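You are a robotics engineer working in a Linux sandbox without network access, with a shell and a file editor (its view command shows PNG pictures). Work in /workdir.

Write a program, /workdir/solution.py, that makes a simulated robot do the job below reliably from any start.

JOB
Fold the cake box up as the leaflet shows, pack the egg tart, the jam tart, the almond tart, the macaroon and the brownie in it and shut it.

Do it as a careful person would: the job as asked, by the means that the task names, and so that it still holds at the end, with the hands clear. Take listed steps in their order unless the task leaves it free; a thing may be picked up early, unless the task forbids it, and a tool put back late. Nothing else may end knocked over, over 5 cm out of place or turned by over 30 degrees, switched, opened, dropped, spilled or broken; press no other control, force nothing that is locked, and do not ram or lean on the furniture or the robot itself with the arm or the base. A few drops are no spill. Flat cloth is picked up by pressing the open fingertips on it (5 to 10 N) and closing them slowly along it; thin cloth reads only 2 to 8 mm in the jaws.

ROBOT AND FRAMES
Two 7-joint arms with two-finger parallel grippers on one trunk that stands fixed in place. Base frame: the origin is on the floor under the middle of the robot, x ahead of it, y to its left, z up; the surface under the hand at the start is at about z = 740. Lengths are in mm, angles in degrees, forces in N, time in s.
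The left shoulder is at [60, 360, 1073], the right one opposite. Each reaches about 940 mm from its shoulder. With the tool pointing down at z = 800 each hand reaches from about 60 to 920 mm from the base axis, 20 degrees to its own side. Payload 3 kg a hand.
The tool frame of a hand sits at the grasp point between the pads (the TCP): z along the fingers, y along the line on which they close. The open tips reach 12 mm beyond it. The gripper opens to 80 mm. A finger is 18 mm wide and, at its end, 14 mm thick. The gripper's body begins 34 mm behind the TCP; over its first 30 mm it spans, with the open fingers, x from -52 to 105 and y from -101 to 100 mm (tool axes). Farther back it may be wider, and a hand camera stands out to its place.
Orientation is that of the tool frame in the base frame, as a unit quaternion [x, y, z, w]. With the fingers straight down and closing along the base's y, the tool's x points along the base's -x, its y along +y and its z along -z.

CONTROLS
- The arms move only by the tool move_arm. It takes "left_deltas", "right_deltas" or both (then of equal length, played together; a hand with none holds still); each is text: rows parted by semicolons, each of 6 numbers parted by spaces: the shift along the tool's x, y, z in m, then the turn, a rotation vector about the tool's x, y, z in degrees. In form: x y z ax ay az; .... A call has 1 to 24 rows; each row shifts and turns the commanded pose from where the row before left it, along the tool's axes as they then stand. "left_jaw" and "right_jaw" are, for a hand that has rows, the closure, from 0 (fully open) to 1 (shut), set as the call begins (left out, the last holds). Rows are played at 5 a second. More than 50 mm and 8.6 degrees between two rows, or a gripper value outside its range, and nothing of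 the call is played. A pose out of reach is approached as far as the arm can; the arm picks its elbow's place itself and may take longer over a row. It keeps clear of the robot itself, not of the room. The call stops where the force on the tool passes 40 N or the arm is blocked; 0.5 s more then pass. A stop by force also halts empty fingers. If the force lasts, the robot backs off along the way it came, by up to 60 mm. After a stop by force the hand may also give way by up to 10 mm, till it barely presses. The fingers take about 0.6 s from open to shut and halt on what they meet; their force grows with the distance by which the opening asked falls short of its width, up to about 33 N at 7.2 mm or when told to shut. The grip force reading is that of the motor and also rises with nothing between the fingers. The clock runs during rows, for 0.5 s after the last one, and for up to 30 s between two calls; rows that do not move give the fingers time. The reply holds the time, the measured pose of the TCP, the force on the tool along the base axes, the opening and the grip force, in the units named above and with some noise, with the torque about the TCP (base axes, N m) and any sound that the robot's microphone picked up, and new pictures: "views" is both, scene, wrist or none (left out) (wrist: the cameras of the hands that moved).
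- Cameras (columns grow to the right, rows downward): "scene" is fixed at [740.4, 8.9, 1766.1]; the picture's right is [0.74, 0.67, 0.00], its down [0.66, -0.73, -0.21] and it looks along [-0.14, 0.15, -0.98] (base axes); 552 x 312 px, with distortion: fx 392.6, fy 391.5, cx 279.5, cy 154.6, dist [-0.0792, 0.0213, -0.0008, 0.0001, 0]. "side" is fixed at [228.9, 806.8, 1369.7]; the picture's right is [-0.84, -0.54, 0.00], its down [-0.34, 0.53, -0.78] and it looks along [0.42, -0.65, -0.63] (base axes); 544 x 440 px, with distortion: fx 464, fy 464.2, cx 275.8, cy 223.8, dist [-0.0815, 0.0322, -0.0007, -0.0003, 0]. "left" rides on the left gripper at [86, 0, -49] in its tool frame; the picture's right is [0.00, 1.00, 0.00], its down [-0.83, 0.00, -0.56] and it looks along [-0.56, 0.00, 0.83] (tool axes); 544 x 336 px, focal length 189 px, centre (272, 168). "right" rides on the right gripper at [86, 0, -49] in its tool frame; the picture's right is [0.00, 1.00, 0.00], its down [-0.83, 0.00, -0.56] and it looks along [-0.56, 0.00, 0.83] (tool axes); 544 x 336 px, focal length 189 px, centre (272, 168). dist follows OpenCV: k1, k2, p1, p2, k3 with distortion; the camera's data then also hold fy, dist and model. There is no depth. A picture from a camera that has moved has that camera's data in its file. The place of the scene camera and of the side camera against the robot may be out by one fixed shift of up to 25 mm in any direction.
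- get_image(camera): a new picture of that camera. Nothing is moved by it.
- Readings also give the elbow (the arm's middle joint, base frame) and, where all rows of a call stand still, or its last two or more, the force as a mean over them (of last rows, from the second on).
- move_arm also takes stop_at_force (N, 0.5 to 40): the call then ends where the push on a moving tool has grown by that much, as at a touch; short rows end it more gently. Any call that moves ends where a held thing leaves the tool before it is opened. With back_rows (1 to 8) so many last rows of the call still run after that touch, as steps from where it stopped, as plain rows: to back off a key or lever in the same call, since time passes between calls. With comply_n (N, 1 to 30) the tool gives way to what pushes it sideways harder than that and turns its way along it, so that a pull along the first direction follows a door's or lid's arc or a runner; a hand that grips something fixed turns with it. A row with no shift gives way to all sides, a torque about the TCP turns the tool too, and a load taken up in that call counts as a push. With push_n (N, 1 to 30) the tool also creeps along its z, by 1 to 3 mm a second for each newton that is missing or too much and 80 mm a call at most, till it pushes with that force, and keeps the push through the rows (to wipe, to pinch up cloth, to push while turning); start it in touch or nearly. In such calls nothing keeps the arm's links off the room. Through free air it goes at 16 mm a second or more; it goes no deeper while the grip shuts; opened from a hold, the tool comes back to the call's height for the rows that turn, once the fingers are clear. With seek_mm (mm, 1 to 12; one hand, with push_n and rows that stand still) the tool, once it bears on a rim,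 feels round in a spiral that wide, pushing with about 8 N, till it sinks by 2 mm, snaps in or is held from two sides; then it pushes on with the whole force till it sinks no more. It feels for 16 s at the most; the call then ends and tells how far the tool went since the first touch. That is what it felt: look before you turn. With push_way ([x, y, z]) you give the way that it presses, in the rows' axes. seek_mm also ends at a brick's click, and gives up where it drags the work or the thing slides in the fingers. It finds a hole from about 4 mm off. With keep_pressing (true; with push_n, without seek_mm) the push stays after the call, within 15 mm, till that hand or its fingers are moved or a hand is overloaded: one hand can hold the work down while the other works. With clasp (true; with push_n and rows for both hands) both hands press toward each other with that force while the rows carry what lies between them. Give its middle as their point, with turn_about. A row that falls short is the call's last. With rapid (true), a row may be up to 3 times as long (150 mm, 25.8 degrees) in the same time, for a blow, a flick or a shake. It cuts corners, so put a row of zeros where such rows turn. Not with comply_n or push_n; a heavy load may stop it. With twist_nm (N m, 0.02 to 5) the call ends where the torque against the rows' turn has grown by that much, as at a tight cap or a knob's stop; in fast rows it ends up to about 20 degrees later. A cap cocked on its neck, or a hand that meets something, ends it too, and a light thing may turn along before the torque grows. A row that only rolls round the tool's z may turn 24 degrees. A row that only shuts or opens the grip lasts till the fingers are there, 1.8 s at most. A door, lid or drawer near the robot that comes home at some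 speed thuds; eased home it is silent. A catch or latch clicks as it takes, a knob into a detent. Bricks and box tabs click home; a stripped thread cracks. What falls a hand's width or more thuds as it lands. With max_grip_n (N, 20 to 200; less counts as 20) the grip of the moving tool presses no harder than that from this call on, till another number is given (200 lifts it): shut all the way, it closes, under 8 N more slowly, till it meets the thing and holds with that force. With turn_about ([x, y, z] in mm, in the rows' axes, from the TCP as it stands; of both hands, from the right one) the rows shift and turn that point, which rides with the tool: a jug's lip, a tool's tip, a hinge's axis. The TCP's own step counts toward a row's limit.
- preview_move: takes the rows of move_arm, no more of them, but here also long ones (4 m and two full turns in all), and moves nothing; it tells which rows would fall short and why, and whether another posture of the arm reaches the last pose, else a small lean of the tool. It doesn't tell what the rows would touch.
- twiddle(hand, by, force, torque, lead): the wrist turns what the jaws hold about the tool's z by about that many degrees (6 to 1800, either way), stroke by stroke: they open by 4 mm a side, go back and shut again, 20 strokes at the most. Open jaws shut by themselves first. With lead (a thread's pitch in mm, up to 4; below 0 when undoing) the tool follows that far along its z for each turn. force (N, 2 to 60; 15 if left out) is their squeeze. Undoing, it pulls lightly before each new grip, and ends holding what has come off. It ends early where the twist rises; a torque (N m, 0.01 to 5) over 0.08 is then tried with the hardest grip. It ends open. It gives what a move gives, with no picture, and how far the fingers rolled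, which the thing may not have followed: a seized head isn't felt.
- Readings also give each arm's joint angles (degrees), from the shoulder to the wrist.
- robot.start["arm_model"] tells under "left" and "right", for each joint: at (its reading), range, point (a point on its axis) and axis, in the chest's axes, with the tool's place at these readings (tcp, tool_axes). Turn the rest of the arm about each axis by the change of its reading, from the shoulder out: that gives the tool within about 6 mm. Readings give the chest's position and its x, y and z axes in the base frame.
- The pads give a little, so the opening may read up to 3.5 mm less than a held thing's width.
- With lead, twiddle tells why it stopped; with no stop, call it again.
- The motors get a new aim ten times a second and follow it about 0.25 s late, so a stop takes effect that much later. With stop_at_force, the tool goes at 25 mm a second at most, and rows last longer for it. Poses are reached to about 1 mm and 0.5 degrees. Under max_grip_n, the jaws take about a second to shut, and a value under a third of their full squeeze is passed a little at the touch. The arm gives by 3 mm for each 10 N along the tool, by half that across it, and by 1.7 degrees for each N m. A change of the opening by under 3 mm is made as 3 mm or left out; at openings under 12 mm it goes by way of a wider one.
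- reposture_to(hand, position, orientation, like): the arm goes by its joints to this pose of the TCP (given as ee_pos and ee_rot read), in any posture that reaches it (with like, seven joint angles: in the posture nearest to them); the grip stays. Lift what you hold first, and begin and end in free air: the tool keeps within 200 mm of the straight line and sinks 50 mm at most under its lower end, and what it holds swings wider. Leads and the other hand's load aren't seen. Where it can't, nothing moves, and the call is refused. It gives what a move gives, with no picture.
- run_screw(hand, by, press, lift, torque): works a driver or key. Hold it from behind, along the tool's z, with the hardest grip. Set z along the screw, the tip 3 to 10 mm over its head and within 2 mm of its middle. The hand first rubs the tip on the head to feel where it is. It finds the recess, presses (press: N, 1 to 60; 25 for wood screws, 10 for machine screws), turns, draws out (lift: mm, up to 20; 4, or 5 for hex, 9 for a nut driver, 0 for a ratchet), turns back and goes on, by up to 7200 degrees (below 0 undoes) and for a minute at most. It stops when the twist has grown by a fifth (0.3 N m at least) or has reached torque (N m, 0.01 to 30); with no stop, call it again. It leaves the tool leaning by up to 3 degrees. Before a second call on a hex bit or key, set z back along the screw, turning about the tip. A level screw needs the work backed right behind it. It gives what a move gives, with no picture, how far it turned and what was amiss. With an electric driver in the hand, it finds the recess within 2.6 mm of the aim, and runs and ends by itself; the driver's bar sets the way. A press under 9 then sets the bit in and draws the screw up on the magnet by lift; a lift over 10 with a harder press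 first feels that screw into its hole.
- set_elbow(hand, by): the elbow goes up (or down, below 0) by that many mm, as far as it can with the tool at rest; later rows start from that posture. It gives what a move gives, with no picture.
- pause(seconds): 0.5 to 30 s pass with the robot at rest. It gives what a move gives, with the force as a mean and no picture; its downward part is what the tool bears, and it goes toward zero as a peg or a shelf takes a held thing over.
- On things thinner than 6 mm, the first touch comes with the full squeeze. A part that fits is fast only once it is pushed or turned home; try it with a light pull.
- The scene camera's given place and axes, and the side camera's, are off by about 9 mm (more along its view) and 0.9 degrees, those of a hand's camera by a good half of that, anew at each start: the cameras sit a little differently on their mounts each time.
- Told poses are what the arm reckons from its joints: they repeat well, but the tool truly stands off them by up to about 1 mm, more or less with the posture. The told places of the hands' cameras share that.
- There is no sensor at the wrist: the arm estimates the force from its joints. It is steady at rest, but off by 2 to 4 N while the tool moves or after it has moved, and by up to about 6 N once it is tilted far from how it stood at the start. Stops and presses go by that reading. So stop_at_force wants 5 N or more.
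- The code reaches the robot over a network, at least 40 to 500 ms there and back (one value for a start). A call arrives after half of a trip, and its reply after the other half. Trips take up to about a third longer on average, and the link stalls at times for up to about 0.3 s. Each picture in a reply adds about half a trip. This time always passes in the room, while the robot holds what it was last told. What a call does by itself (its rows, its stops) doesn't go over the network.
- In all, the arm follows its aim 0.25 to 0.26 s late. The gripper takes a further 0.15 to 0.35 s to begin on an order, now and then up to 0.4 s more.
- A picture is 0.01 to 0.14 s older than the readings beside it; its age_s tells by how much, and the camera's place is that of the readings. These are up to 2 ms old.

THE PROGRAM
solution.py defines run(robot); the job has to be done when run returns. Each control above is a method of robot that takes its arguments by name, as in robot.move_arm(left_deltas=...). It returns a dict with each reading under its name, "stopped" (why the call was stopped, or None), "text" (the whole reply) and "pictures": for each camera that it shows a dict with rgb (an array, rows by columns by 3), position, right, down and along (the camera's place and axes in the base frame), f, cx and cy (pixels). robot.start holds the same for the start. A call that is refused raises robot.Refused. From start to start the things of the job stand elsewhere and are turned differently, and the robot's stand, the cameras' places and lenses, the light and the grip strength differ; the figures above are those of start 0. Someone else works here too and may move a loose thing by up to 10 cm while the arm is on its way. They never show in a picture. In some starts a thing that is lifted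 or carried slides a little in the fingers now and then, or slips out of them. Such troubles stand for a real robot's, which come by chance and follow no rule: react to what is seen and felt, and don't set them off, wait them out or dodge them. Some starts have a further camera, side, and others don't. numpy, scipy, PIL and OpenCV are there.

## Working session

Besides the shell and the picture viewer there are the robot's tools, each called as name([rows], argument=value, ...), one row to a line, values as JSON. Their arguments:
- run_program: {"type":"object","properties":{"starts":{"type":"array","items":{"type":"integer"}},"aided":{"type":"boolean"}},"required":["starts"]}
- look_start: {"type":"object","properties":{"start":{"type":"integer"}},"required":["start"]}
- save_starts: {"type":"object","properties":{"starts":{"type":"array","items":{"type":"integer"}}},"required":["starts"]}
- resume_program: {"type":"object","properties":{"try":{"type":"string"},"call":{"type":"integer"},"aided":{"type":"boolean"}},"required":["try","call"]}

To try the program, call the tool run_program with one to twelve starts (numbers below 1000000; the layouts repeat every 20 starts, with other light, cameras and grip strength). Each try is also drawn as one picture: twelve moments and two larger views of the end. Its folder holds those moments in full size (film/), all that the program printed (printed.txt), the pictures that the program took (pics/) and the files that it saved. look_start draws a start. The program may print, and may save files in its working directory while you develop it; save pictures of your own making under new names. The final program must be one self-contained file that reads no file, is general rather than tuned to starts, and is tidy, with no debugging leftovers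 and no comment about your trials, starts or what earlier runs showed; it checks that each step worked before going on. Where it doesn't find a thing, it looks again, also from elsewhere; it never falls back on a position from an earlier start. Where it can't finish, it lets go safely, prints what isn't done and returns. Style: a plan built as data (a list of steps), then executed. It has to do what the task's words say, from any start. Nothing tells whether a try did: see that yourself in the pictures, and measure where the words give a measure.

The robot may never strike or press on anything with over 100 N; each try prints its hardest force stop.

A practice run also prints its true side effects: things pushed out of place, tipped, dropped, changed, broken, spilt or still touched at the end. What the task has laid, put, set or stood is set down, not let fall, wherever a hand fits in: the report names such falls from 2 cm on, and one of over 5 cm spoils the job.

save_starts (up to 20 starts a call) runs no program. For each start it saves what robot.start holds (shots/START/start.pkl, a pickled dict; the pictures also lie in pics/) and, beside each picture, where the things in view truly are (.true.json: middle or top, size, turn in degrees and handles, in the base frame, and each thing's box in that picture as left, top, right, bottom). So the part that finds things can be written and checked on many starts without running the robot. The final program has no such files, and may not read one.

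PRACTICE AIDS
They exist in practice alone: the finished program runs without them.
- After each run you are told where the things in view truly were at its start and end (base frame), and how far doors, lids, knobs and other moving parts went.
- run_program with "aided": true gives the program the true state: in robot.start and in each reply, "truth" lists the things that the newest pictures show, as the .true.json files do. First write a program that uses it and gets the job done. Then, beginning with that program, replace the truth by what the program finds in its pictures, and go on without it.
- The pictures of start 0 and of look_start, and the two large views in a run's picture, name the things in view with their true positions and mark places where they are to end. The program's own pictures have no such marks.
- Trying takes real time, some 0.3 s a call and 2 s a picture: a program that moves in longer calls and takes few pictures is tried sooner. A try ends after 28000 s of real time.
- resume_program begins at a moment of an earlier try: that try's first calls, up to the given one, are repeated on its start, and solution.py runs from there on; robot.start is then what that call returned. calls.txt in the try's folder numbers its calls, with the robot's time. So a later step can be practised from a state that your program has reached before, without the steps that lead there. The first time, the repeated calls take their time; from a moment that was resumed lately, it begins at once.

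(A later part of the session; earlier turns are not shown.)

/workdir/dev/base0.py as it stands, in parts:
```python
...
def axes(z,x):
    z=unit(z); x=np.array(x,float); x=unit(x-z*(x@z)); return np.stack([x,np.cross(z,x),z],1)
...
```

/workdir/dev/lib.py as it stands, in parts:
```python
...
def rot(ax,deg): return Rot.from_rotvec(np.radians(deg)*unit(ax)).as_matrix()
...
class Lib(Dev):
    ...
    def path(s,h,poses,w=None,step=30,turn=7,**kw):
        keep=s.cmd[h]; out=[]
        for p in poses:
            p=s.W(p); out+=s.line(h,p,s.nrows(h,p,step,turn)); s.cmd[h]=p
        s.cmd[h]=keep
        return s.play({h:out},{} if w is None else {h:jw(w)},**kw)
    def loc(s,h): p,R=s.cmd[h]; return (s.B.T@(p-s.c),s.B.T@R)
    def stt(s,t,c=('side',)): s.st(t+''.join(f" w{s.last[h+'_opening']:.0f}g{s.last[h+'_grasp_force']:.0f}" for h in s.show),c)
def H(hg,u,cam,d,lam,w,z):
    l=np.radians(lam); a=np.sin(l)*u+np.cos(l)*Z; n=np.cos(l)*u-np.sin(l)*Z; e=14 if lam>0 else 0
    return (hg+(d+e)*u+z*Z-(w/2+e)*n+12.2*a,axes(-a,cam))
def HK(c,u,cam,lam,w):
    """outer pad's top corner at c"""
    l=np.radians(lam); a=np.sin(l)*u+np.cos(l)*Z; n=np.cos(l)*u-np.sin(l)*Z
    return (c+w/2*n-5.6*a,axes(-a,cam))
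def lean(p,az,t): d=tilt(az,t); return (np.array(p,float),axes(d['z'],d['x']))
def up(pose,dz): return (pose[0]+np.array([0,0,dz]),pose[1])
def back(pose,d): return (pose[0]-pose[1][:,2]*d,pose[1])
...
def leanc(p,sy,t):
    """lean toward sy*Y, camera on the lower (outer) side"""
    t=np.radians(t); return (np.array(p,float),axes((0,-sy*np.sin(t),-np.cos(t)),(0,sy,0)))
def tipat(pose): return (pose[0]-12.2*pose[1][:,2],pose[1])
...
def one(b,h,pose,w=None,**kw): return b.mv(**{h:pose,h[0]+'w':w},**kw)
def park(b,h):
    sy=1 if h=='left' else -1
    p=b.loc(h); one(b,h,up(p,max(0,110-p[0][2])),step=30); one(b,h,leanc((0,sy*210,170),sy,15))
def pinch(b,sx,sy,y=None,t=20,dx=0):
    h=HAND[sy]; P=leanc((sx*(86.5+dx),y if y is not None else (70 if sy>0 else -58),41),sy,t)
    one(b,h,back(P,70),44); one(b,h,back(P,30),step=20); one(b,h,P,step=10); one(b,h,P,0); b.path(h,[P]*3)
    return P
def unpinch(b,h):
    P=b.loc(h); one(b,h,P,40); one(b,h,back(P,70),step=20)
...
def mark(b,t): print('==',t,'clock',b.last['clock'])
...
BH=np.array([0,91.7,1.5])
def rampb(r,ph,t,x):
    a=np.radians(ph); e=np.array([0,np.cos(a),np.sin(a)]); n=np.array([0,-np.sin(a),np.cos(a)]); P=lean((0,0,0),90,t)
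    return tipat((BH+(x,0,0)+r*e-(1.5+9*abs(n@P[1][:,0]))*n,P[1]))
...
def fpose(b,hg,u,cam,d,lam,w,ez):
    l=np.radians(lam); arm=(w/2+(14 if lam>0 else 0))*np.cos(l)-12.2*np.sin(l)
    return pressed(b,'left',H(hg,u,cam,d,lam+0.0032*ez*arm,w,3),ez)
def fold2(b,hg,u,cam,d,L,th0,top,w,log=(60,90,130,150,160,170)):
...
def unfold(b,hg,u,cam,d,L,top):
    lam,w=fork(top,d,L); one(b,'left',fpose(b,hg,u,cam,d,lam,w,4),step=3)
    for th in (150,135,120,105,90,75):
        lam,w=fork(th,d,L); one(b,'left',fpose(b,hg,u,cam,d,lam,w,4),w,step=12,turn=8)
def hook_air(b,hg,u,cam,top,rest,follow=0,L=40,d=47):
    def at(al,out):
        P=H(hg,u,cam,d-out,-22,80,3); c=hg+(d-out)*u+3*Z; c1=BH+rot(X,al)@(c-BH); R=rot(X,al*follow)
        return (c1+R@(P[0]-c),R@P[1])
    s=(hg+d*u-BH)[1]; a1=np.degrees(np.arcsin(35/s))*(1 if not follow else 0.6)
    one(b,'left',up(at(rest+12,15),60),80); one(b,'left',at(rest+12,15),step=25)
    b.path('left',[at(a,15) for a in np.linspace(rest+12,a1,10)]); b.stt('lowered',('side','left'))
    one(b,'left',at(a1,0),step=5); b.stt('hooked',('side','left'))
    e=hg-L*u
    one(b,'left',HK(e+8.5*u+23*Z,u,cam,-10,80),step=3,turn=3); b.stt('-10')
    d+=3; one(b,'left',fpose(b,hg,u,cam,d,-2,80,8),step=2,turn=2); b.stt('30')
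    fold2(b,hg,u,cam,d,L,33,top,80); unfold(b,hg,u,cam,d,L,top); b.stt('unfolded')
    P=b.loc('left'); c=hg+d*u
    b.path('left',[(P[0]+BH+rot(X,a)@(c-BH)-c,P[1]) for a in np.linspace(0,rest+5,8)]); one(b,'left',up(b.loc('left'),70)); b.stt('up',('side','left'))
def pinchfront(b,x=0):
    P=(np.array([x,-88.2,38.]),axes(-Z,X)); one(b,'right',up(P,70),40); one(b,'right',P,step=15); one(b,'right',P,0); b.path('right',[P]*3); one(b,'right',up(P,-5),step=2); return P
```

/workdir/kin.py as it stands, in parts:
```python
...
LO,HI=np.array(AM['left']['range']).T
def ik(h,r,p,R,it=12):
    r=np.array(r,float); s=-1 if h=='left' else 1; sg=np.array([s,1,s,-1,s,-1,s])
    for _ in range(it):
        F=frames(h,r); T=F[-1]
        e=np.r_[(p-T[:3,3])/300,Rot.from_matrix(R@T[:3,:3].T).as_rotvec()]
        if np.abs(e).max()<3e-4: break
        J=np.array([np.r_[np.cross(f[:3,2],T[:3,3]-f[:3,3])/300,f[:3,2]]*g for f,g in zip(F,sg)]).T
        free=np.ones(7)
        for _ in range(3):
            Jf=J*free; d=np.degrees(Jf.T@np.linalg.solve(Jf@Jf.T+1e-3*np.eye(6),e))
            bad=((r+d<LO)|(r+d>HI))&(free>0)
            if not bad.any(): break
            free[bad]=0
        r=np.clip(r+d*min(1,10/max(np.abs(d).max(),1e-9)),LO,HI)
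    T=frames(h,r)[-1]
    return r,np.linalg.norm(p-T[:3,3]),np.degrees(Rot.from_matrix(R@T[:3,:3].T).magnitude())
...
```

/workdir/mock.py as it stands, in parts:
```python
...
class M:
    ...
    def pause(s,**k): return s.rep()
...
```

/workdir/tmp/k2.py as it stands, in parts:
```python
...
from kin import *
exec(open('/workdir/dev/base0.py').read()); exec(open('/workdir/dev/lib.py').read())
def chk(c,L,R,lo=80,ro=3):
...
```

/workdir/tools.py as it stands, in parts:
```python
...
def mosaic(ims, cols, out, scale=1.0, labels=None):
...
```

View /workdir/tmp/a.png

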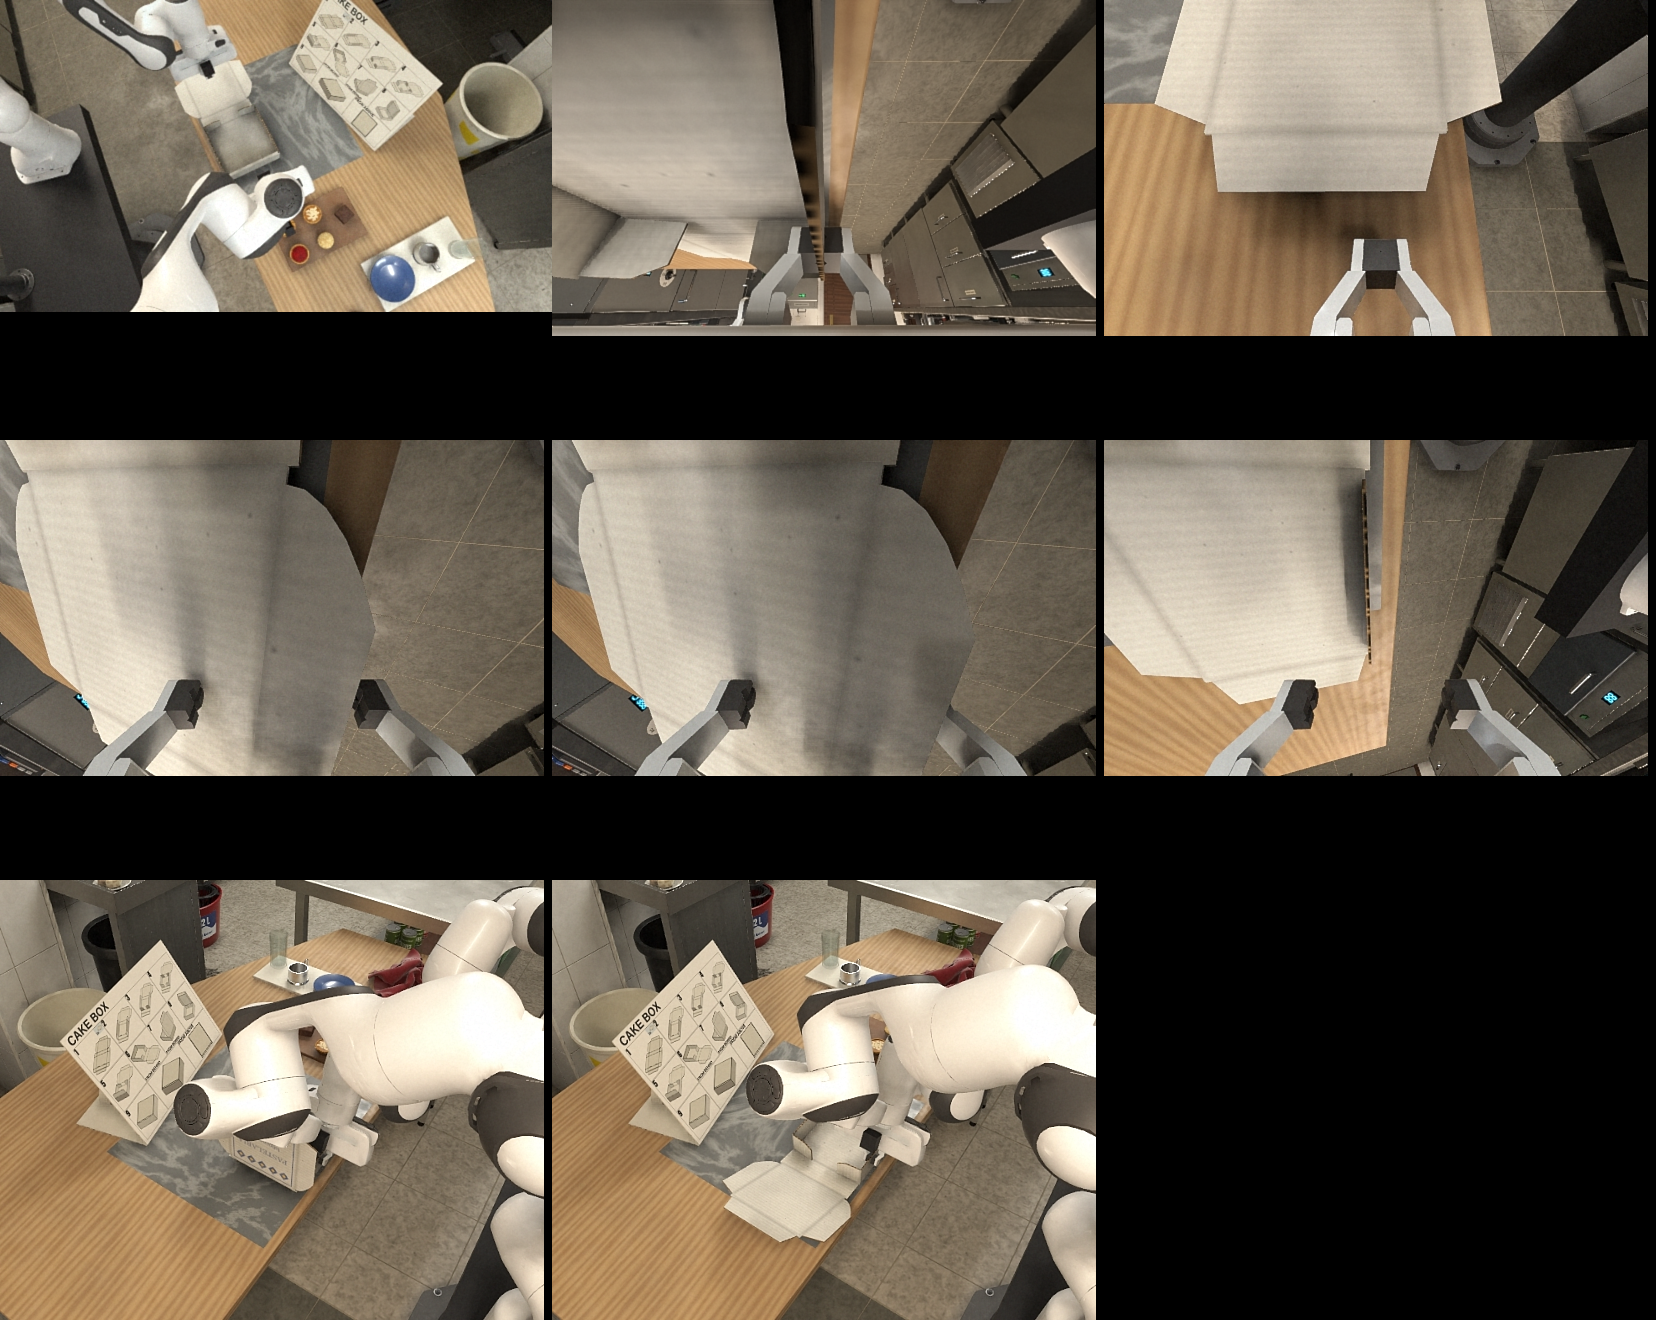

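```bash
cd /workdir
python3 - <<'E'
s=open('dev/lib.py').read()
i=s.index('def rampb'); j=s.index('LEANS={')
s=s[:i]+'''def onlid(be,ep,s,t,x,gap=0):
    """closed fingers leaning t toward +y, touching the lid's outer face s from its hinge"""
    be,a=np.radians(be),np.radians(ep); e=np.array([0,np.cos(a),np.sin(a)]); n=np.array([0,np.sin(a),-np.cos(a)]); P=lean((0,0,0),90,t)
    return tipat((BH+(x,48*np.cos(be),48*np.sin(be))+s*e+(1.5+gap+9*abs(n@P[1][:,0]))*n,P[1]))
def seg(f,a,b,n): return [f(*(np.array(a)+(np.array(b)-a)*k/n)) for k in range(1,n+1)]
def sweep(b,keys,x,cams=('side',)):
    f=lambda be,ep,s,t:onlid(be,ep,s,t,x)
    for k0,k1 in zip(keys,keys[1:]):
        r=b.path('left',seg(f,k0,k1,max(3,int(np.linalg.norm(f(*k0)[0]-f(*k1)[0])/10))))
        if cams: b.stt(str(k1),cams)
def backwall(b):
    P=pinch(b,-1,-1,y=-25,t=30,dx=3); one(b,'right',up(P,42),step=8); b.stt('lifted')
    xf=-50; R0=tipat(lean((xf,341,9),90,50))
    one(b,'left',up(back(R0,50),110),0); one(b,'left',back(R0,50),step=25); one(b,'left',R0,step=8)
    one(b,'right',up(P,0),step=5); one(b,'right',up(P,-6),step=2); b.stt('down')
    sweep(b,[(2,4,195,50),(18,33,192,55),(28,66,188,62),(28,92,175,70),(32,97,110,70),(42,102,60,68),(56,108,32,62),(72,118,14,55),(84,120,0,50),(91,100,-6,50)],xf)
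    sweep(b,[(91,100,-6,50),(70,100,10,60),(45,90,60,70),(35,75,170,70),(20,35,235,60)],xf); one(b,'left',up(b.loc('left'),60)); b.stt('rest'); return P
'''+s[j:]
i=s.index('def hook_air'); j=s.index('def pinchfront')
s=s[:i]+'''def hook_air(b,P,hg,u,cam,top,L=40,d=47):
    one(b,'right',up(P,45),step=8)
    def at(out,z): return up(H(hg,u,cam,d-out,-22,80,3),z)
    one(b,'left',at(15,200),80); b.stt('above'); one(b,'left',at(15,33),step=15); b.stt('lowered',('side','left'))
    one(b,'left',at(0,33),step=5); one(b,'right',P,step=6); one(b,'right',up(P,-5),step=3); b.stt('hooked')
    e=hg-L*u
    one(b,'left',HK(e+8.5*u+23*Z,u,cam,-10,80),step=3,turn=3)
    d+=3; one(b,'left',fpose(b,hg,u,cam,d,-2,80,8),step=2,turn=2); b.stt('30')
    fold2(b,hg,u,cam,d,L,33,top,80,log=(90,)); unfold(b,hg,u,cam,d,L,top)
    b.path('left',[up(b.loc('left'),z) for z in (5,12,25,50,80,110,140,170)]); b.stt('up')
def flatten(b):
    f=lambda be,ep,s:(lambda P:(P[0],axes(-Z,-Y)))(tipat((BH+(0,48*np.cos(np.radians(be))+s*np.cos(np.radians(ep))-9*np.sin(np.radians(ep)),2+48*np.sin(np.radians(be))+s*np.sin(np.radians(ep))),axes(-Z,-Y))))
    A=f(50,85,195); one(b,'left',(A[0]+(0,120,90),A[1]),0); one(b,'left',up(A,70)); one(b,'left',A,step=15)
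    b.path('left',seg(f,(50,85,195),(20,40,180),12)+seg(f,(20,40,180),(0,0,130),12)); b.stt('flat')
    one(b,'left',up(b.loc('left'),170),step=20); b.stt('flat rest')
'''+s[j:]
open('dev/lib.py','w').write(s)
E
cat > dev/e22.py <<'E'
def run(robot):
    b=Lib(robot); b.show=('left',)
    P=backwall(b); mark(b,'bw')
E
./mk e22 606 109;python3 mock.py 600 327
```

```text
mock ok 25 calls
mock ok 25 calls
```

resume_program(try="032_start10", call=261, aided=true)

```text
start 10: the program ran to its end; ended at 472 s after 43 calls; force stops 0; side effects: tart box left side is still touched; picture: runs/034_start10/film.png
truly, at the start (base frame, mm): cake box middle [660.0, 58.0, 741.0], turned 0.0 degrees; egg tart middle [615.0, -188.0, 761.0], turned -90.0 degrees; cake box inside top [660.0, 60.0, 743.0], turned 0.0 degrees; jam tart middle [615.0, -272.0, 761.0], turned -86.0 degrees; almond tart middle [700.0, -188.0, 761.0], turned -82.0 degrees; macaroon middle [700.0, -272.0, 762.0], turned -78.0 degrees; brownie middle [785.0, -230.0, 761.0], turned -74.0 degrees; brown pastry board middle [700.0, -230.0, 745.0], turned -90.0 degrees; cake box back wall middle [661.0, 174.0, 741.0], turned to -0.0 degrees (shut 90.0, open 0.0); cake box left back ear middle [551.0, 175.0, 741.0], turned to 0.0 degrees (shut 90.0, open 0.0); cake box lid middle [662.0, 285.0, 741.0], turned to 0.0 degrees (shut 90.0, open 0.0); cake box right back ear middle [772.0, 173.0, 741.0], turned to 0.0 degrees (shut 90.0, open 0.0); cake box left lid wing middle [561.0, 289.0, 741.0], turned to 0.0 degrees (shut 90.0, open 0.0); red napkin middle [668.0, -627.0, 768.0], its own corners [[647.0, -597.0, 741.0], [666.0, -751.0, 741.0], [764.0, -563.0, 767.0], [682.0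, -478.0, 749.0]], 21% lying open; cake box left side middle [550.0, 59.0, 741.0], turned to 0.0 degrees (shut 90.0, open 0.0); cake box right lid wing middle [763.0, 287.0, 741.0], turned to 0.0 degrees (shut 90.0, open 0.0)
truly, at the end (base frame, mm): cake box middle [604.0, 109.0, 742.0], turned 0.0 degrees; egg tart middle [615.0, -188.0, 761.0], turned -90.0 degrees; cake box inside top [604.0, 111.0, 743.0], turned 0.0 degrees; jam tart middle [615.0, -272.0, 761.0], turned -86.0 degrees; almond tart middle [700.0, -188.0, 761.0], turned -82.0 degrees; macaroon middle [700.0, -272.0, 762.0], turned -78.0 degrees; brownie middle [785.0, -230.0, 761.0], turned -74.0 degrees; cake box left side middle [518.0, 109.0, 766.0], turned to 90.0 degrees (shut 90.0, open 0.0); cake box left front ear middle [547.0, 20.0, 766.0], turned to 89.6 degrees (shut 90.0, open 0.0); cake box inner wall middle [604.0, 24.0, 767.0], turned to 97.7 degrees (shut 90.0, open 0.0); cake box wall top middle [604.0, 20.0, 790.0], turned to 81.3 degrees (shut 90.0, open 0.0); cake box front wall middle [604.0, 17.0, 766.0], turned to 89.5 degrees (shut 90.0, open 0.0); cake box lid flap middle [604.0, 355.0, 924.0], turned to 1.5 degrees (shut 90.0, open 0.0); cake box left back ear middle [544.0, 199.0, 765.0], turned to 85.7 degrees (shut 90.0, open 0.0); cake box right front ear middle [662.0, 21.0, 766.0], turned to 89.9 degrees (shut 90.0, open 0.0); cake box back wall middle [604.0, 220.0, 756.0], turned to 35.7 degrees (shut 90.0, open 0.0)
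truly, parts that move: cake box back wall turns from 90 (shut) to 0 (open) degrees: -0 at the start, -1.8 to 87.5 on the way, 35.7 at the end; cake box left back ear turns from 90 (shut) to 0 (open) degrees: 0 at the start, 0 to 89.4 on the way, 85.7 at the end; cake box lid turns from 90 (shut) to 0 (open) degrees: 0 at the start, -0.8 to 40 on the way, 21.8 at the end; cake box right back ear turns from 90 (shut) to 0 (open) degrees: 0 at the start, 0 to 81.4 on the way, 81.4 at the end; cake box left lid wing turns from 90 (shut) to 0 (open) degrees: 0 at the start, 0 to 0.1 on the way, 0.1 at the end; cake box left side turns from 90 (shut) to 0 (open) degrees: 0 at the start, 0 to 90 on the way, 90 at the end; cake box right lid wing turns from 90 (shut) to 0 (open) degrees: 0 at the start, 0 to 0.1 on the way, 0.1 at the end; cake box lid flap turns from 90 (shut) to 0 (open) degrees: 0 at the start, 0 to 2.1 on the way, 1.5 at the end
1] F[ 2.5 -0.3 -1.5]
(18, 33, 192, 55) w0g34 | [604.0, 108.0, 742.0] 0.0 0 LS=90 FL=2 LF=90 IW=98 WT=81 FW=90 LB=85 LID=14 |  e[0.  0.8 0.5][-0.2 -0.2  0.5] l[-50.  314.9 119.6] F[ 1.3 -0.1 -2. ]
(28, 66, 188, 62) w0g34 | [605.0, 109.0, 742.0] 0.0 0 LS=90 FL=2 LF=90 IW=98 WT=81 FW=90 LB=85 LID=35 |  e[-0.1  1.1  0.6][-0.2 -0.1  0.2] l[-50.1 230.3 198.6] F[ 2.1  0.1 -1.9]
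(28, 92, 175, 70) w0g34 | [604.0, 109.0, 742.0] 0.0 0 LS=90 FL=2 LF=90 LID=40 IW=98 WT=81 FW=90 LB=87 |  e[0.5 0.7 0.6][ 0.  -0.2  0.1] l[-49.5 144.4 203.9] F[2.3 1.  0.4]
(32, 97, 110, 70) w0g34 | [605.0, 108.0, 742.0] 0.0 0 LS=90 LID=39 LF=90 FL=2 IW=98 WT=81 FW=90 LB=87 |  e[0.5 0.7 0.6][-0.  -0.3  0.1] l[-49.5 134.7 141.3] F[ 2.9 -0.6 -0.5]
(42, 102, 60, 68) w0g34 | [605.0, 108.0, 742.0] 0.0 0 LS=90 LID=37 LF=90 LB=87 BW=56 IW=98 WT=81 FW=90 |  e[0.8 1.6 0.3][-0.2 -0.1 -0. ] l[-49.2 130.8  97.8] F[ 2.5  0.  -0.5]
(56, 108, 32, 62) w0g34 | [605.0, 108.0, 742.0] 0.0 0 LS=90 LB=88 LF=90 LID=33 BW=64 IW=98 WT=81 FW=90 |  e[0.7 2.  0.4][-0.1 -0.1 -0. ] l[-49.3 124.3  78.8] F[ 1.6  1.1 -0.6]
(72, 118, 14, 55) w0g34 | [604.0, 108.0, 742.0] 0.0 0 LS=90 LB=89 BW=76 LF=90 LID=29 IW=98 WT=81 FW=90 |  e[1.1 2.1 0.6][-0.2 -0.2  0.2] l[-48.9 114.3  68.3] F[1.9 0.5 0.6]
(84, 120, 0, 50) w0g34 | [604.0, 108.0, 741.0] 0.0 0 LS=90 LB=89 BW=83 LF=90 LID=25 IW=98 WT=81 FW=90 |  e[0.9 1.3 0.8][-0.3 -0.1  0. ] l[-49.1 110.   59.4] F[ 2.1  1.2 -0.2]
(91, 100, -6, 50) w0g35 | [604.0, 108.0, 741.0] 0.0 0 LS=90 LB=89 BW=88 LF=90 LID=22 IW=98 WT=81 FW=90 |  e[1.2 1.3 0.7][-0.3 -0.1 -0.1] l[-48.8 108.5  53.2] F[ 0.7  1.1 -0.4]
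(70, 100, 10, 60) w0g34 | [604.0, 108.0, 742.0] 0.0 0 LS=90 LB=88 BW=71 LF=90 LID=22 IW=98 WT=81 FW=90 |  e[0.8 1.  0.6][ 0.2 -0.3 -0. ] l[-49.2 122.5  63.9] F[ 2.   0.8 -1.7]
(45, 90, 60, 70) w0g34 | [604.0, 108.0, 742.0] 0.0 0 LS=90 LID=22 LF=90 LB=88 BW=59 IW=98 WT=81 FW=90 |  e[-0.1  0.2  0.1][ 0.3 -0.1  0.1] l[-50.1 141.9  99.7] F[ 2.2  0.  -2. ]
(35, 75, 170, 70) w0g34 | [604.0, 109.0, 742.0] 0.0 0 LS=90 FL=2 LF=90 LID=22 IW=98 WT=81 FW=90 LB=87 |  e[ 0.5 -0.2 -0.3][ 0.4 -0.   0.1] l[-49.5 192.7 195.4] F[ 0.2 -1.1 -2.3]
(20, 35, 235, 60) w0g34 | [604.0, 109.0, 742.0] 0.0 0 LS=90 LF=90 IW=98 WT=81 FW=90 FL=2 LB=86 RF=90 BW=36 |  e[-0.1 -0.2 -0.2][ 0.1 -0.4  0. ] l[-50.1 345.7 150. ] F[ 3.4 -1.2 -1. ]
rest w0g34 | [604.0, 109.0, 742.0] 0.0 0 LS=90 LF=90 IW=98 WT=81 FW=90 FL=2 LB=86 RF=90 BW=36 |  e[-0.9  0.  -0. ][ 0.2 -0.2  0.1] l[-50.9 345.9 210.2] F[ 0.6 -1.1 -1.7]
== bw clock 471.0
```

```bash
cd /workdir; tail -1 runs/034_start10/calls.txt; python3 - <<'E'
s=open('dev/lib.py').read()
i=s.index('def hook_air'); j=s.index('def flatten')
s=s[:i]+'''def inlid(p,be,ep):
    be,a=np.radians(be),np.radians(ep); s=p[1]-139.7
    return BH+(p[0],48*np.cos(be)+s*np.cos(a)-(1.5+9*np.sin(a))*np.sin(a),48*np.sin(be)+s*np.sin(a)+(1.5+9*np.sin(a))*np.cos(a))
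def hook_air(b,P,hg,u,cam,top,first=(45,75),lift=0,L=40,d=47):
    def at(be,ep,out):
        Q=H(hg,u,cam,d-out,-22,80,3); c=hg+(d-out)*u+3*Z; R=rot(X,max(0,ep-8)*abs(u[1])*.8)
        return (inlid(c,be,ep)+R@(Q[0]-c),R@Q[1])
    a1=np.degrees(np.arcsin(33/(hg+d*u-BH)[1]))
    if lift: one(b,'right',up(P,lift),step=8)
    one(b,'left',up(at(*first,15),60),80); one(b,'left',at(*first,15),step=20)
    b.path('left',seg(at,(*first,15),(a1,a1,15),12)); b.stt('lowered',('side','left'))
    one(b,'left',at(a1,a1,0),step=5)
    if lift: one(b,'right',P,step=6); one(b,'right',up(P,-5),step=3)
    b.stt('hooked')
    e=hg-L*u
    one(b,'left',HK(e+8.5*u+23*Z,u,cam,-10,80),step=3,turn=3)
    d+=3; one(b,'left',fpose(b,hg,u,cam,d,-2,80,8),step=2,turn=2); b.stt('30')
    fold2(b,hg,u,cam,d,L,33,top,80,log=(90,)); unfold(b,hg,u,cam,d,L,top)
    Q=b.loc('left'); c=hg+d*u+3*Z
    b.path('left',[(Q[0]+inlid(c,a*.6,a)-c,Q[1]) for a in np.linspace(0,45,10)]); one(b,'left',up(b.loc('left'),70)); b.stt('up',('side','left'))
'''+s[j:]
open('dev/lib.py','w').write(s)
E
cat > dev/e23.py <<'E'
def run(robot):
    b=Lib(robot); b.show=('left',); P=leanc((-89.5,-25,41),-1,30); p=b.loc('right'); P=((p[0][0],p[0][1],41.),p[1]); P=(np.array(P[0]),P[1]); one(b,'right',up(P,-6),0)
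    one(b,'left',up(b.loc('left'),60))
    low=lambda:45*(b.T['cake box back wall']['now']+b.T['cake box lid']['now']*.7<16)
    hook_air(b,P,np.array([-82.1,240,0]),X,-Y,165); mark(b,'LW')
    hook_air(b,P,np.array([82.1,240,0]),-X,-Y,165,(30,45),low()); mark(b,'RW')
    hook_air(b,P,np.array([20,312,0]),-Y,-X,172,(30,45),low()); mark(b,'FL')
E
./mk e23 606 109
```

```text
304 471.3 s get_image
MOCK call 61 ['left'] clear (120, '', '') err 0 lim 0 floor (7, 'hand') [array([-154.,  -42.,  164.,  116.,   99.,    4.,    9.])]
MOCK call 62 ['left'] clear (120, '', '') err 0 lim 0 floor (6, 'hand') [array([-154.,  -42.,  164.,  116.,   99.,    4.,    8.])]
MOCK call 63 ['left'] clear (120, '', '') err 0 lim 0 floor (8, 'hand') [array([-154.,  -42.,  164.,  117.,   92.,    4.,   15.])]
MOCK call 64 ['left'] clear (120, '', '') err 0 lim 1 floor (9, 'hand') [array([-153.,  -42.,  163.,  118.,   86.,    5.,   22.])]
MOCK call 65 ['left'] clear (120, '', '') err 0 lim 4 floor (12, 'hand') [array([-151.,  -42.,  160.,  119.,   77.,    8.,   31.])]
MOCK call 70 ['left'] clear (120, '', '') err 0 lim 2 floor (17, 'hand') [array([-153.,  -41.,  162.,  119.,   77.,    6.,   30.])]
MOCK call 71 ['left'] clear (120, '', '') err 0 lim 1 floor (14, 'hand') [array([-153.,  -41.,  163.,  117.,   90.,    5.,   17.])]
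MOCK call 72 ['left'] clear (120, '', '') err 0 lim 0 floor (14, 'hand') [array([-153.,  -41.,  164.,  117.,   93.,    4.,   14.])]
MOCK call 73 ['left'] clear (120, '', '') err 0 lim 1 floor (17, 'hand') [array([-153.,  -41.,  163.,  117.,   87.,    5.,   20.])]
MOCK call 81 ['left'] clear (120, '', '') err 0 lim 1 floor (36, 'hand') [array([-163.,  -39.,  152.,  115.,   54.,   47.,  -50.])]
MOCK call 82 ['left'] clear (120, '', '') err 0 lim 2 floor (33, 'hand') [array([-162.,  -39.,  153.,  115.,   55.,   46.,  -49.])]
mock ok 117 calls
```

```bash
cd /workdir; python3 - <<'E'
s=open('kin.py').read()
s=s.replace("""        r=np.clip(r+d*min(1,10/max(np.abs(d).max(),1e-9)),LO,HI)""","""        if _it==0:
            N=np.eye(7)-np.linalg.pinv(J)@J; u=(2*r-LO-HI)/(HI-LO); d=d+np.clip(N@(-40*u**7-np.array([0,0,.08,0,0,0,0])*r),-3,3)
        r=np.clip(r+d*min(1,10/max(np.abs(d).max(),1e-9)),LO,HI)""").replace("for _ in range(it):","for _it in range(it):")
open('kin.py','w').write(s)
E
./mk e23 606 109
```

```text
MOCK call 3 ['left'] clear (120, '', '') err 0 lim 0 floor (185, 'hand') [array([-21.,  -5.,  33., 156., -16.,   7., 119.])]
MOCK call 5 ['left'] clear (120, '', '') err 0 lim 0 floor (28, 'hand') [array([-159.,  -29.,  156.,  152.,  -27.,  -24.,  119.])]
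MOCK call 6 ['left'] clear (120, '', '') err 0 lim 0 floor (28, 'hand') [array([-161.,  -29.,  158.,  150.,  -27.,  -22.,  119.])]
MOCK call 7 ['left'] clear (120, '', '') err 10 lim 2 floor (32, 'hand') [array([-162.,  -27.,  162.,  147.,  -23.,   -6.,  117.])]
MOCK call 8 ['left'] clear (120, '', '') err 7 lim 30 floor (38, 'cam') [array([-124.,  -43.,  134.,  134.,   70.,   31.,   44.])]
mock ok 117 calls
```

resume_program(try="034_start10", call=304, aided=true)

```text
start 10: the program ran to its end; ended at 673 s after 142 calls; force stops 0; side effects: tart box left side is still touched; picture: runs/035_start10/film.png
truly, at the start (base frame, mm): cake box middle [660.0, 58.0, 741.0], turned 0.0 degrees; egg tart middle [615.0, -188.0, 761.0], turned -90.0 degrees; cake box inside top [660.0, 60.0, 743.0], turned 0.0 degrees; jam tart middle [615.0, -272.0, 761.0], turned -86.0 degrees; almond tart middle [700.0, -188.0, 761.0], turned -82.0 degrees; macaroon middle [700.0, -272.0, 762.0], turned -78.0 degrees; brownie middle [785.0, -230.0, 761.0], turned -74.0 degrees; brown pastry board middle [700.0, -230.0, 745.0], turned -90.0 degrees; cake box back wall middle [661.0, 174.0, 741.0], turned to -0.0 degrees (shut 90.0, open 0.0); cake box left back ear middle [551.0, 175.0, 741.0], turned to 0.0 degrees (shut 90.0, open 0.0); cake box lid middle [662.0, 285.0, 741.0], turned to 0.0 degrees (shut 90.0, open 0.0); cake box right back ear middle [772.0, 173.0, 741.0], turned to 0.0 degrees (shut 90.0, open 0.0); cake box left lid wing middle [561.0, 289.0, 741.0], turned to 0.0 degrees (shut 90.0, open 0.0); red napkin middle [668.0, -627.0, 768.0], its own corners [[647.0, -597.0, 741.0], [666.0, -751.0, 741.0], [764.0, -563.0, 767.0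], [682.0, -478.0, 749.0]], 21% lying open; cake box left side middle [550.0, 59.0, 741.0], turned to 0.0 degrees (shut 90.0, open 0.0); cake box right lid wing middle [763.0, 287.0, 741.0], turned to 0.0 degrees (shut 90.0, open 0.0)
truly, at the end (base frame, mm): cake box middle [604.0, 109.0, 742.0], turned 0.0 degrees; egg tart middle [615.0, -188.0, 761.0], turned -90.0 degrees; cake box inside top [604.0, 111.0, 743.0], turned 0.0 degrees; jam tart middle [615.0, -272.0, 761.0], turned -86.0 degrees; almond tart middle [700.0, -188.0, 761.0], turned -82.0 degrees; macaroon middle [700.0, -272.0, 762.0], turned -78.0 degrees; brownie middle [785.0, -230.0, 761.0], turned -74.0 degrees; cake box left side middle [517.0, 109.0, 766.0], turned to 90.1 degrees (shut 90.0, open 0.0); cake box inner wall middle [604.0, 24.0, 767.0], turned to 97.7 degrees (shut 90.0, open 0.0); cake box wall top middle [604.0, 20.0, 790.0], turned to 81.4 degrees (shut 90.0, open 0.0); cake box front wall middle [604.0, 17.0, 766.0], turned to 89.5 degrees (shut 90.0, open 0.0); cake box left back ear middle [544.0, 199.0, 765.0], turned to 85.3 degrees (shut 90.0, open 0.0); cake box back wall middle [603.0, 225.0, 742.0], turned to 0.0 degrees (shut 90.0, open 0.0); cake box right side middle [691.0, 109.0, 766.0], turned to 88.7 degrees (shut 90.0, open 0.0); cake box lid flap middle [602.0, 416.0, 772.0], turned to 100.6 degrees (shut 90.0, open 0.0); cake box right back ear middle [664.0, 201.0, 766.0], turned to 81.4 degrees (shut 90.0, open 0.0)
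truly, parts that move: cake box back wall turns from 90 (shut) to 0 (open) degrees: -0 at the start, -5.3 to 87.5 on the way, 0 at the end; cake box left back ear turns from 90 (shut) to 0 (open) degrees: 0 at the start, 0 to 89.4 on the way, 85.3 at the end; cake box lid turns from 90 (shut) to 0 (open) degrees: 0 at the start, -0.8 to 40 on the way, 3.4 at the end; cake box right back ear turns from 90 (shut) to 0 (open) degrees: 0 at the start, 0 to 81.5 on the way, 81.4 at the end; cake box left lid wing turns from 90 (shut) to 0 (open) degrees: 0 at the start, 0 to 166.2 on the way, 95.8 at the end; cake box left side turns from 90 (shut) to 0 (open) degrees: 0 at the start, 0 to 91.6 on the way, 90.1 at the end; cake box right lid wing turns from 90 (shut) to 0 (open) degrees: 0 at the start, 0 to 166.2 on the way, 96.5 at the end; cake box lid flap turns from 90 (shut) to 0 (open) degrees: 0 at the start, 0 to 172 on the way, 100.6 at the end
9.0, 742.0] 0.0 0 LS=89 LW=87 IW=98 WT=81 FW=90 FL=1 LB=85 |  e[-0.3  0.7  7.3][ 0.2 -1.2  0.2] l[-57.4 240.8  27.2] F[-2.5  0.4 19.2]
165.0 est168 w23g0 | [605.0, 109.0, 742.0] 0.0 0 LW=166 LS=89 FL=1 IW=98 WT=81 FW=90 LB=85 |  e[0.1 0.7 7.9][-0.2 -0.4  0.3] l[-43.3 240.8  18.2] F[-2.5  0.3 18.4]
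up w67g0 | [605.0, 109.0, 741.0] 0.0 0 LS=90 IW=98 WT=81 FW=90 LB=85 LW=96 RS=89 RB=82 |  e[-1.3 -0.2  0.2][-0.1  0.2  0.1] l[-64.  199.7 189. ] F[ 1.  -0.8 -2. ]
== LW clock 534.6
lowered w80g0 | [603.0, 109.0, 785.0] 0.0 1 LS=89 LID=3 IW=98 WT=81 FW=90 LB=85 FL=1 RB=82 |  e[-0.6  0.7  0.5][-0.1  0.3 -0.1] l[ 91.2 236.2  34.7] F[ 0.6  0.6 -0.6]
hooked w80g0 | [604.0, 108.0, 742.0] 0.0 0 LS=90 LID=6 IW=98 WT=81 FW=90 LB=85 FL=1 RB=82 |  e[-0.5  0.4  0.4][-0.1  0.1 -0.1] l[ 76.3 235.9  34.6] F[ 0.9 -0.3 -1. ]
30 w80g0 | [604.0, 109.0, 742.0] 1.0 0 LS=90 RW=30 IW=98 WT=81 FW=90 FL=1 LB=85 |  e[0.7 1.4 7.2][-0.1  0.6  0. ] l[ 71.  241.4  13.7] F[ 0.3  4.3 15. ]
92.0 est88 w59g0 | [604.0, 109.0, 741.0] 1.0 0 LS=90 RW=92 IW=98 WT=81 FL=1 FW=90 LB=85 LW=96 |  e[0.7 1.  8. ][ 0.2  0.7 -0.2] l[ 52.8 241.   27.9] F[ 3.9  1.5 16.1]
165.0 est168 w23g0 | [604.0, 109.0, 742.0] 1.0 0 LS=90 RW=166 FL=1 IW=98 WT=81 FW=90 LB=85 LW=96 |  e[0.9 1.2 8.5][-0.   0.1  0.2] l[ 39.3 241.2  18.8] F[ 2.4  1.6 17. ]
up w67g0 | [604.0, 109.0, 742.0] 0.0 0 LS=90 IW=98 WT=81 FW=90 LB=85 RW=96 RS=89 RB=82 |  e[-1.1  0.2  0.9][0.  0.1 0. ] l[ 59.6 200.  189.7] F[-0.5 -0.4 -1.7]
== RW clock 602.3
lowered w80g0 | [603.0, 108.0, 787.0] 0.0 0 FL=1 LS=90 LID=3 RW=96 WT=81 FW=90 LB=85 LW=96 BW=-5 |  e[-0.6 -0.5  0.3][-0.1  0.1 -0.1] l[ 19.4 317.2  38.9] F[ 0.8 -0.1 -0.1]
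hooked w80g0 | [604.0, 109.0, 742.0] 0.0 0 LS=90 FL=1 LID=6 RW=96 WT=81 FW=90 LB=85 LW=96 BW=2 |  e[-0.9  0.2  0.9][ 0.   0.1 -0. ] l[ 19.1 303.2  36.6] F[ 0.8 -0.7  0.2]
30 w80g0 | [604.0, 109.0, 742.0] 0.0 0 LS=90 FL=32 RW=96 IW=98 WT=81 FW=90 LB=85 LW=96 |  e[0.3 0.3 7.2][-0.6  0.   0.3] l[ 18.3 302.3  13.7] F[-3.7 -0.7 13.9]
92.0 est82 w58g0 | [604.0, 109.0, 742.0] 0.0 0 LS=90 FL=94 RW=96 WT=81 FW=90 LW=96 LB=85 |  e[0.8 1.1 7.7][-1.3 -0.1  0.1] l[ 18.3 285.5  27.6] F[ 0.1  2.4 14.2]
172.0 est173 w23g0 | [604.0, 109.0, 742.0] 0.0 0 LS=90 FL=172 RW=96 IW=98 LW=96 WT=81 FW=90 LB=85 |  e[0.9 0.6 8.8][-0.3 -0.2 -0.1] l[ 18.4 272.7  17.1] F[-1.3 -1.  18.7]
up w67g0 | [604.0, 109.0, 742.0] 0.0 0 LS=90 IW=98 WT=81 FW=90 LB=85 RS=89 FL=101 RB=81 |  e[-0.2  1.2  1.1][-0.2  0.  -0.1] l[ 18.8 246.1 205.5] F[-0.5  0.  -0.5]
== FL clock 672.4
```

```bash
cd /workdir; tail -1 runs/035_start10/calls.txt
head -8 runs/035_start10/printed.txt | cut -c1-200; python3 -c "
from tools import *
import glob
fs=sorted(glob.glob('runs/035_start10/pics/*.png'))
fs=[f for f in fs if 'left' in f][-4:]+[f for f in fs if 'side' in f][-1:]+['runs/035_start10/film/'+sorted(__import__('os').listdir('runs/035_start10/film'))[-1]]
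mosaic([cv2.resize(cv2.imread(f),None,fx=1,fy=1)[:440,:560] for f in fs],3,'tmp/a.png',1.0)
"
```

```text
446 673.1 s get_image
lowered w80g0 | [604.0, 109.0, 742.0] 0.0 0 LS=90 LF=90 LID=11 IW=98 WT=81 FW=90 LB=85 FL=1 BW=5 |  e[-0.9  0.2  0.5][0.1 0.1 0. ] l[-92.7 235.7  34.7] F[-0.8 -1.6  0.9]
hooked w80g0 | [604.0, 109.0, 742.0] 0.0 0 LS=90 LID=11 WT=81 FW=90 LB=85 FL=1 BW=5 RS=89 |  e[-1.2  0.4  0.5][ 0.1  0.2 -0.1] l[-78.  235.9  34.7] F[-0.5 -0.9  0.1]
30 w80g0 | [605.0, 109.0, 741.0] 0.0 0 LW=28 LS=89 IW=98 WT=81 FW=90 LB=85 FL=1 |  e[-0.   0.5  7.1][-0.  -1.   0.3] l[-74.3 240.5  13.6] F[-1.4 -1.  16.5]
92.0 est76 w59g0 | [605.0, 109.0, 742.0] 0.0 0 LS=89 LW=87 IW=98 WT=81 FW=90 FL=1 LB=85 |  e[-0.3  0.7  7.3][ 0.2 -1.2  0.2] l[-57.4 240.8  27.2] F[-2.5  0.4 19.2]
165.0 est168 w23g0 | [605.0, 109.0, 742.0] 0.0 0 LW=166 LS=89 FL=1 IW=98 WT=81 FW=90 LB=85 |  e[0.1 0.7 7.9][-0.2 -0.4  0.3] l[-43.3 240.8  18.2] F[-2.5  0.3 18.4]
up w67g0 | [605.0, 109.0, 741.0] 0.0 0 LS=90 IW=98 WT=81 FW=90 LB=85 LW=96 RS=89 RB=82 |  e[-1.3 -0.2  0.2][-0.1  0.2  0.1] l[-64.  199.7 189. ] F[ 1.  -0.8 -2. ]
== LW clock 534.6
lowered w80g0 | [603.0, 109.0, 785.0] 0.0 1 LS=89 LID=3 IW=98 WT=81 FW=90 LB=85 FL=1 RB=82 |  e[-0.6  0.7  0.5][-0.1  0.3 -0.1] l[ 91.2 236.2  34.7] F[ 0.6  0.6 -0.6]
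```

View /workdir/tmp/a.png

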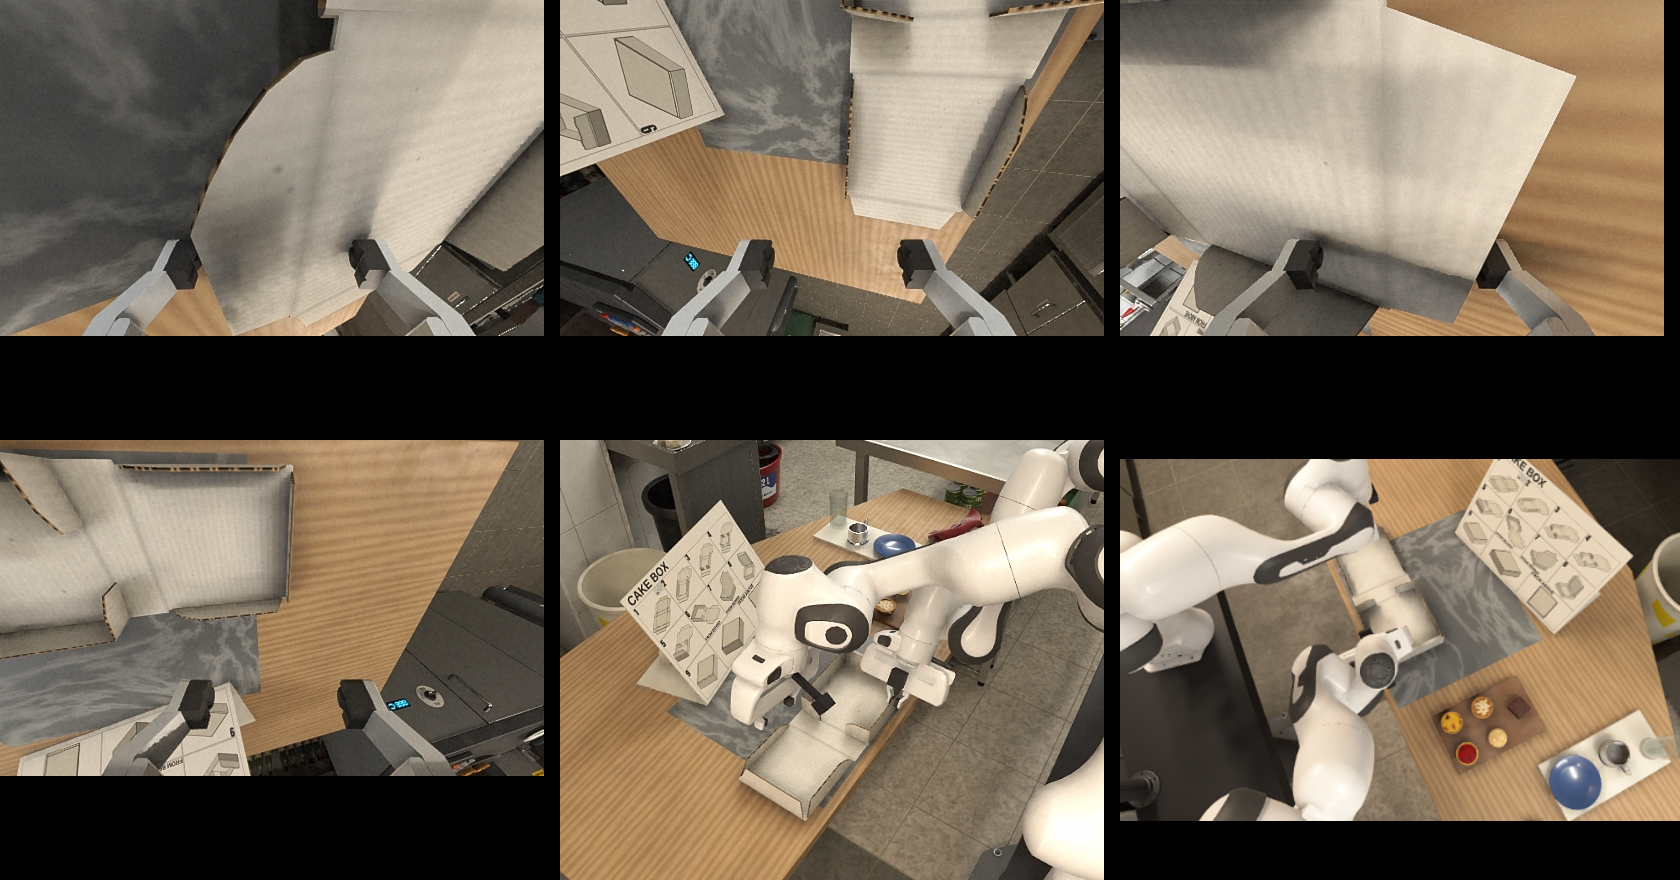

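```bash
cd /workdir; cat >> dev/lib.py <<'E'
def reraise(b,P,xf=-30):
    one(b,'right',up(P,45),step=8); R0=tipat(lean((xf,296,9),90,50))
    one(b,'left',up(back(R0,50),130),0); one(b,'left',back(R0,50),step=25); b.stt('pre',('side','left')); one(b,'left',R0,step=8)
    one(b,'right',up(P,0),step=5); one(b,'right',up(P,-6),step=2); b.stt('down')
    sweep(b,[(3,5,155,50),(22,35,152,55),(38,68,148,62),(50,92,140,70)],xf)
    sweep(b,[(50,92,140,70),(35,70,150,70),(20,40,200,60)],xf,()); b.stt('rest')
E
cat > dev/e24.py <<'E'
def run(robot):
    b=Lib(robot); b.show=('left',); p=b.loc('right'); P=(np.array((p[0][0],p[0][1],41.)),p[1]); one(b,'right',up(P,-6),0)
    reraise(b,P); mark(b,'reraised'); xf=-30
    sweep(b,[(20,40,200,60),(35,65,140,68),(55,95,90,70),(72,112,45,62),(84,125,30,55),(88,140,40,45)],xf)
    unpinch(b,'right'); park(b,'right'); b.stt('released',('side','right')); mark(b,'released')
    sweep(b,[(88,140,40,45),(90,155,60,35),(90,167,80,25),(90,174,100,20),(90,178,120,15),(90,180,140,15)],xf,('side','right'))
    P=b.loc('left'); one(b,'left',up(P,-4),step=2); b.stt('pressed',('side','right')); one(b,'left',up(P,15),step=3); b.stt('off',('side','right')); one(b,'left',up(P,150)); robot.pause(seconds=5); b.stt('end',('side','right','left'))
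E
./mk e24 606 109
```

```text
mock ok 29 calls
```

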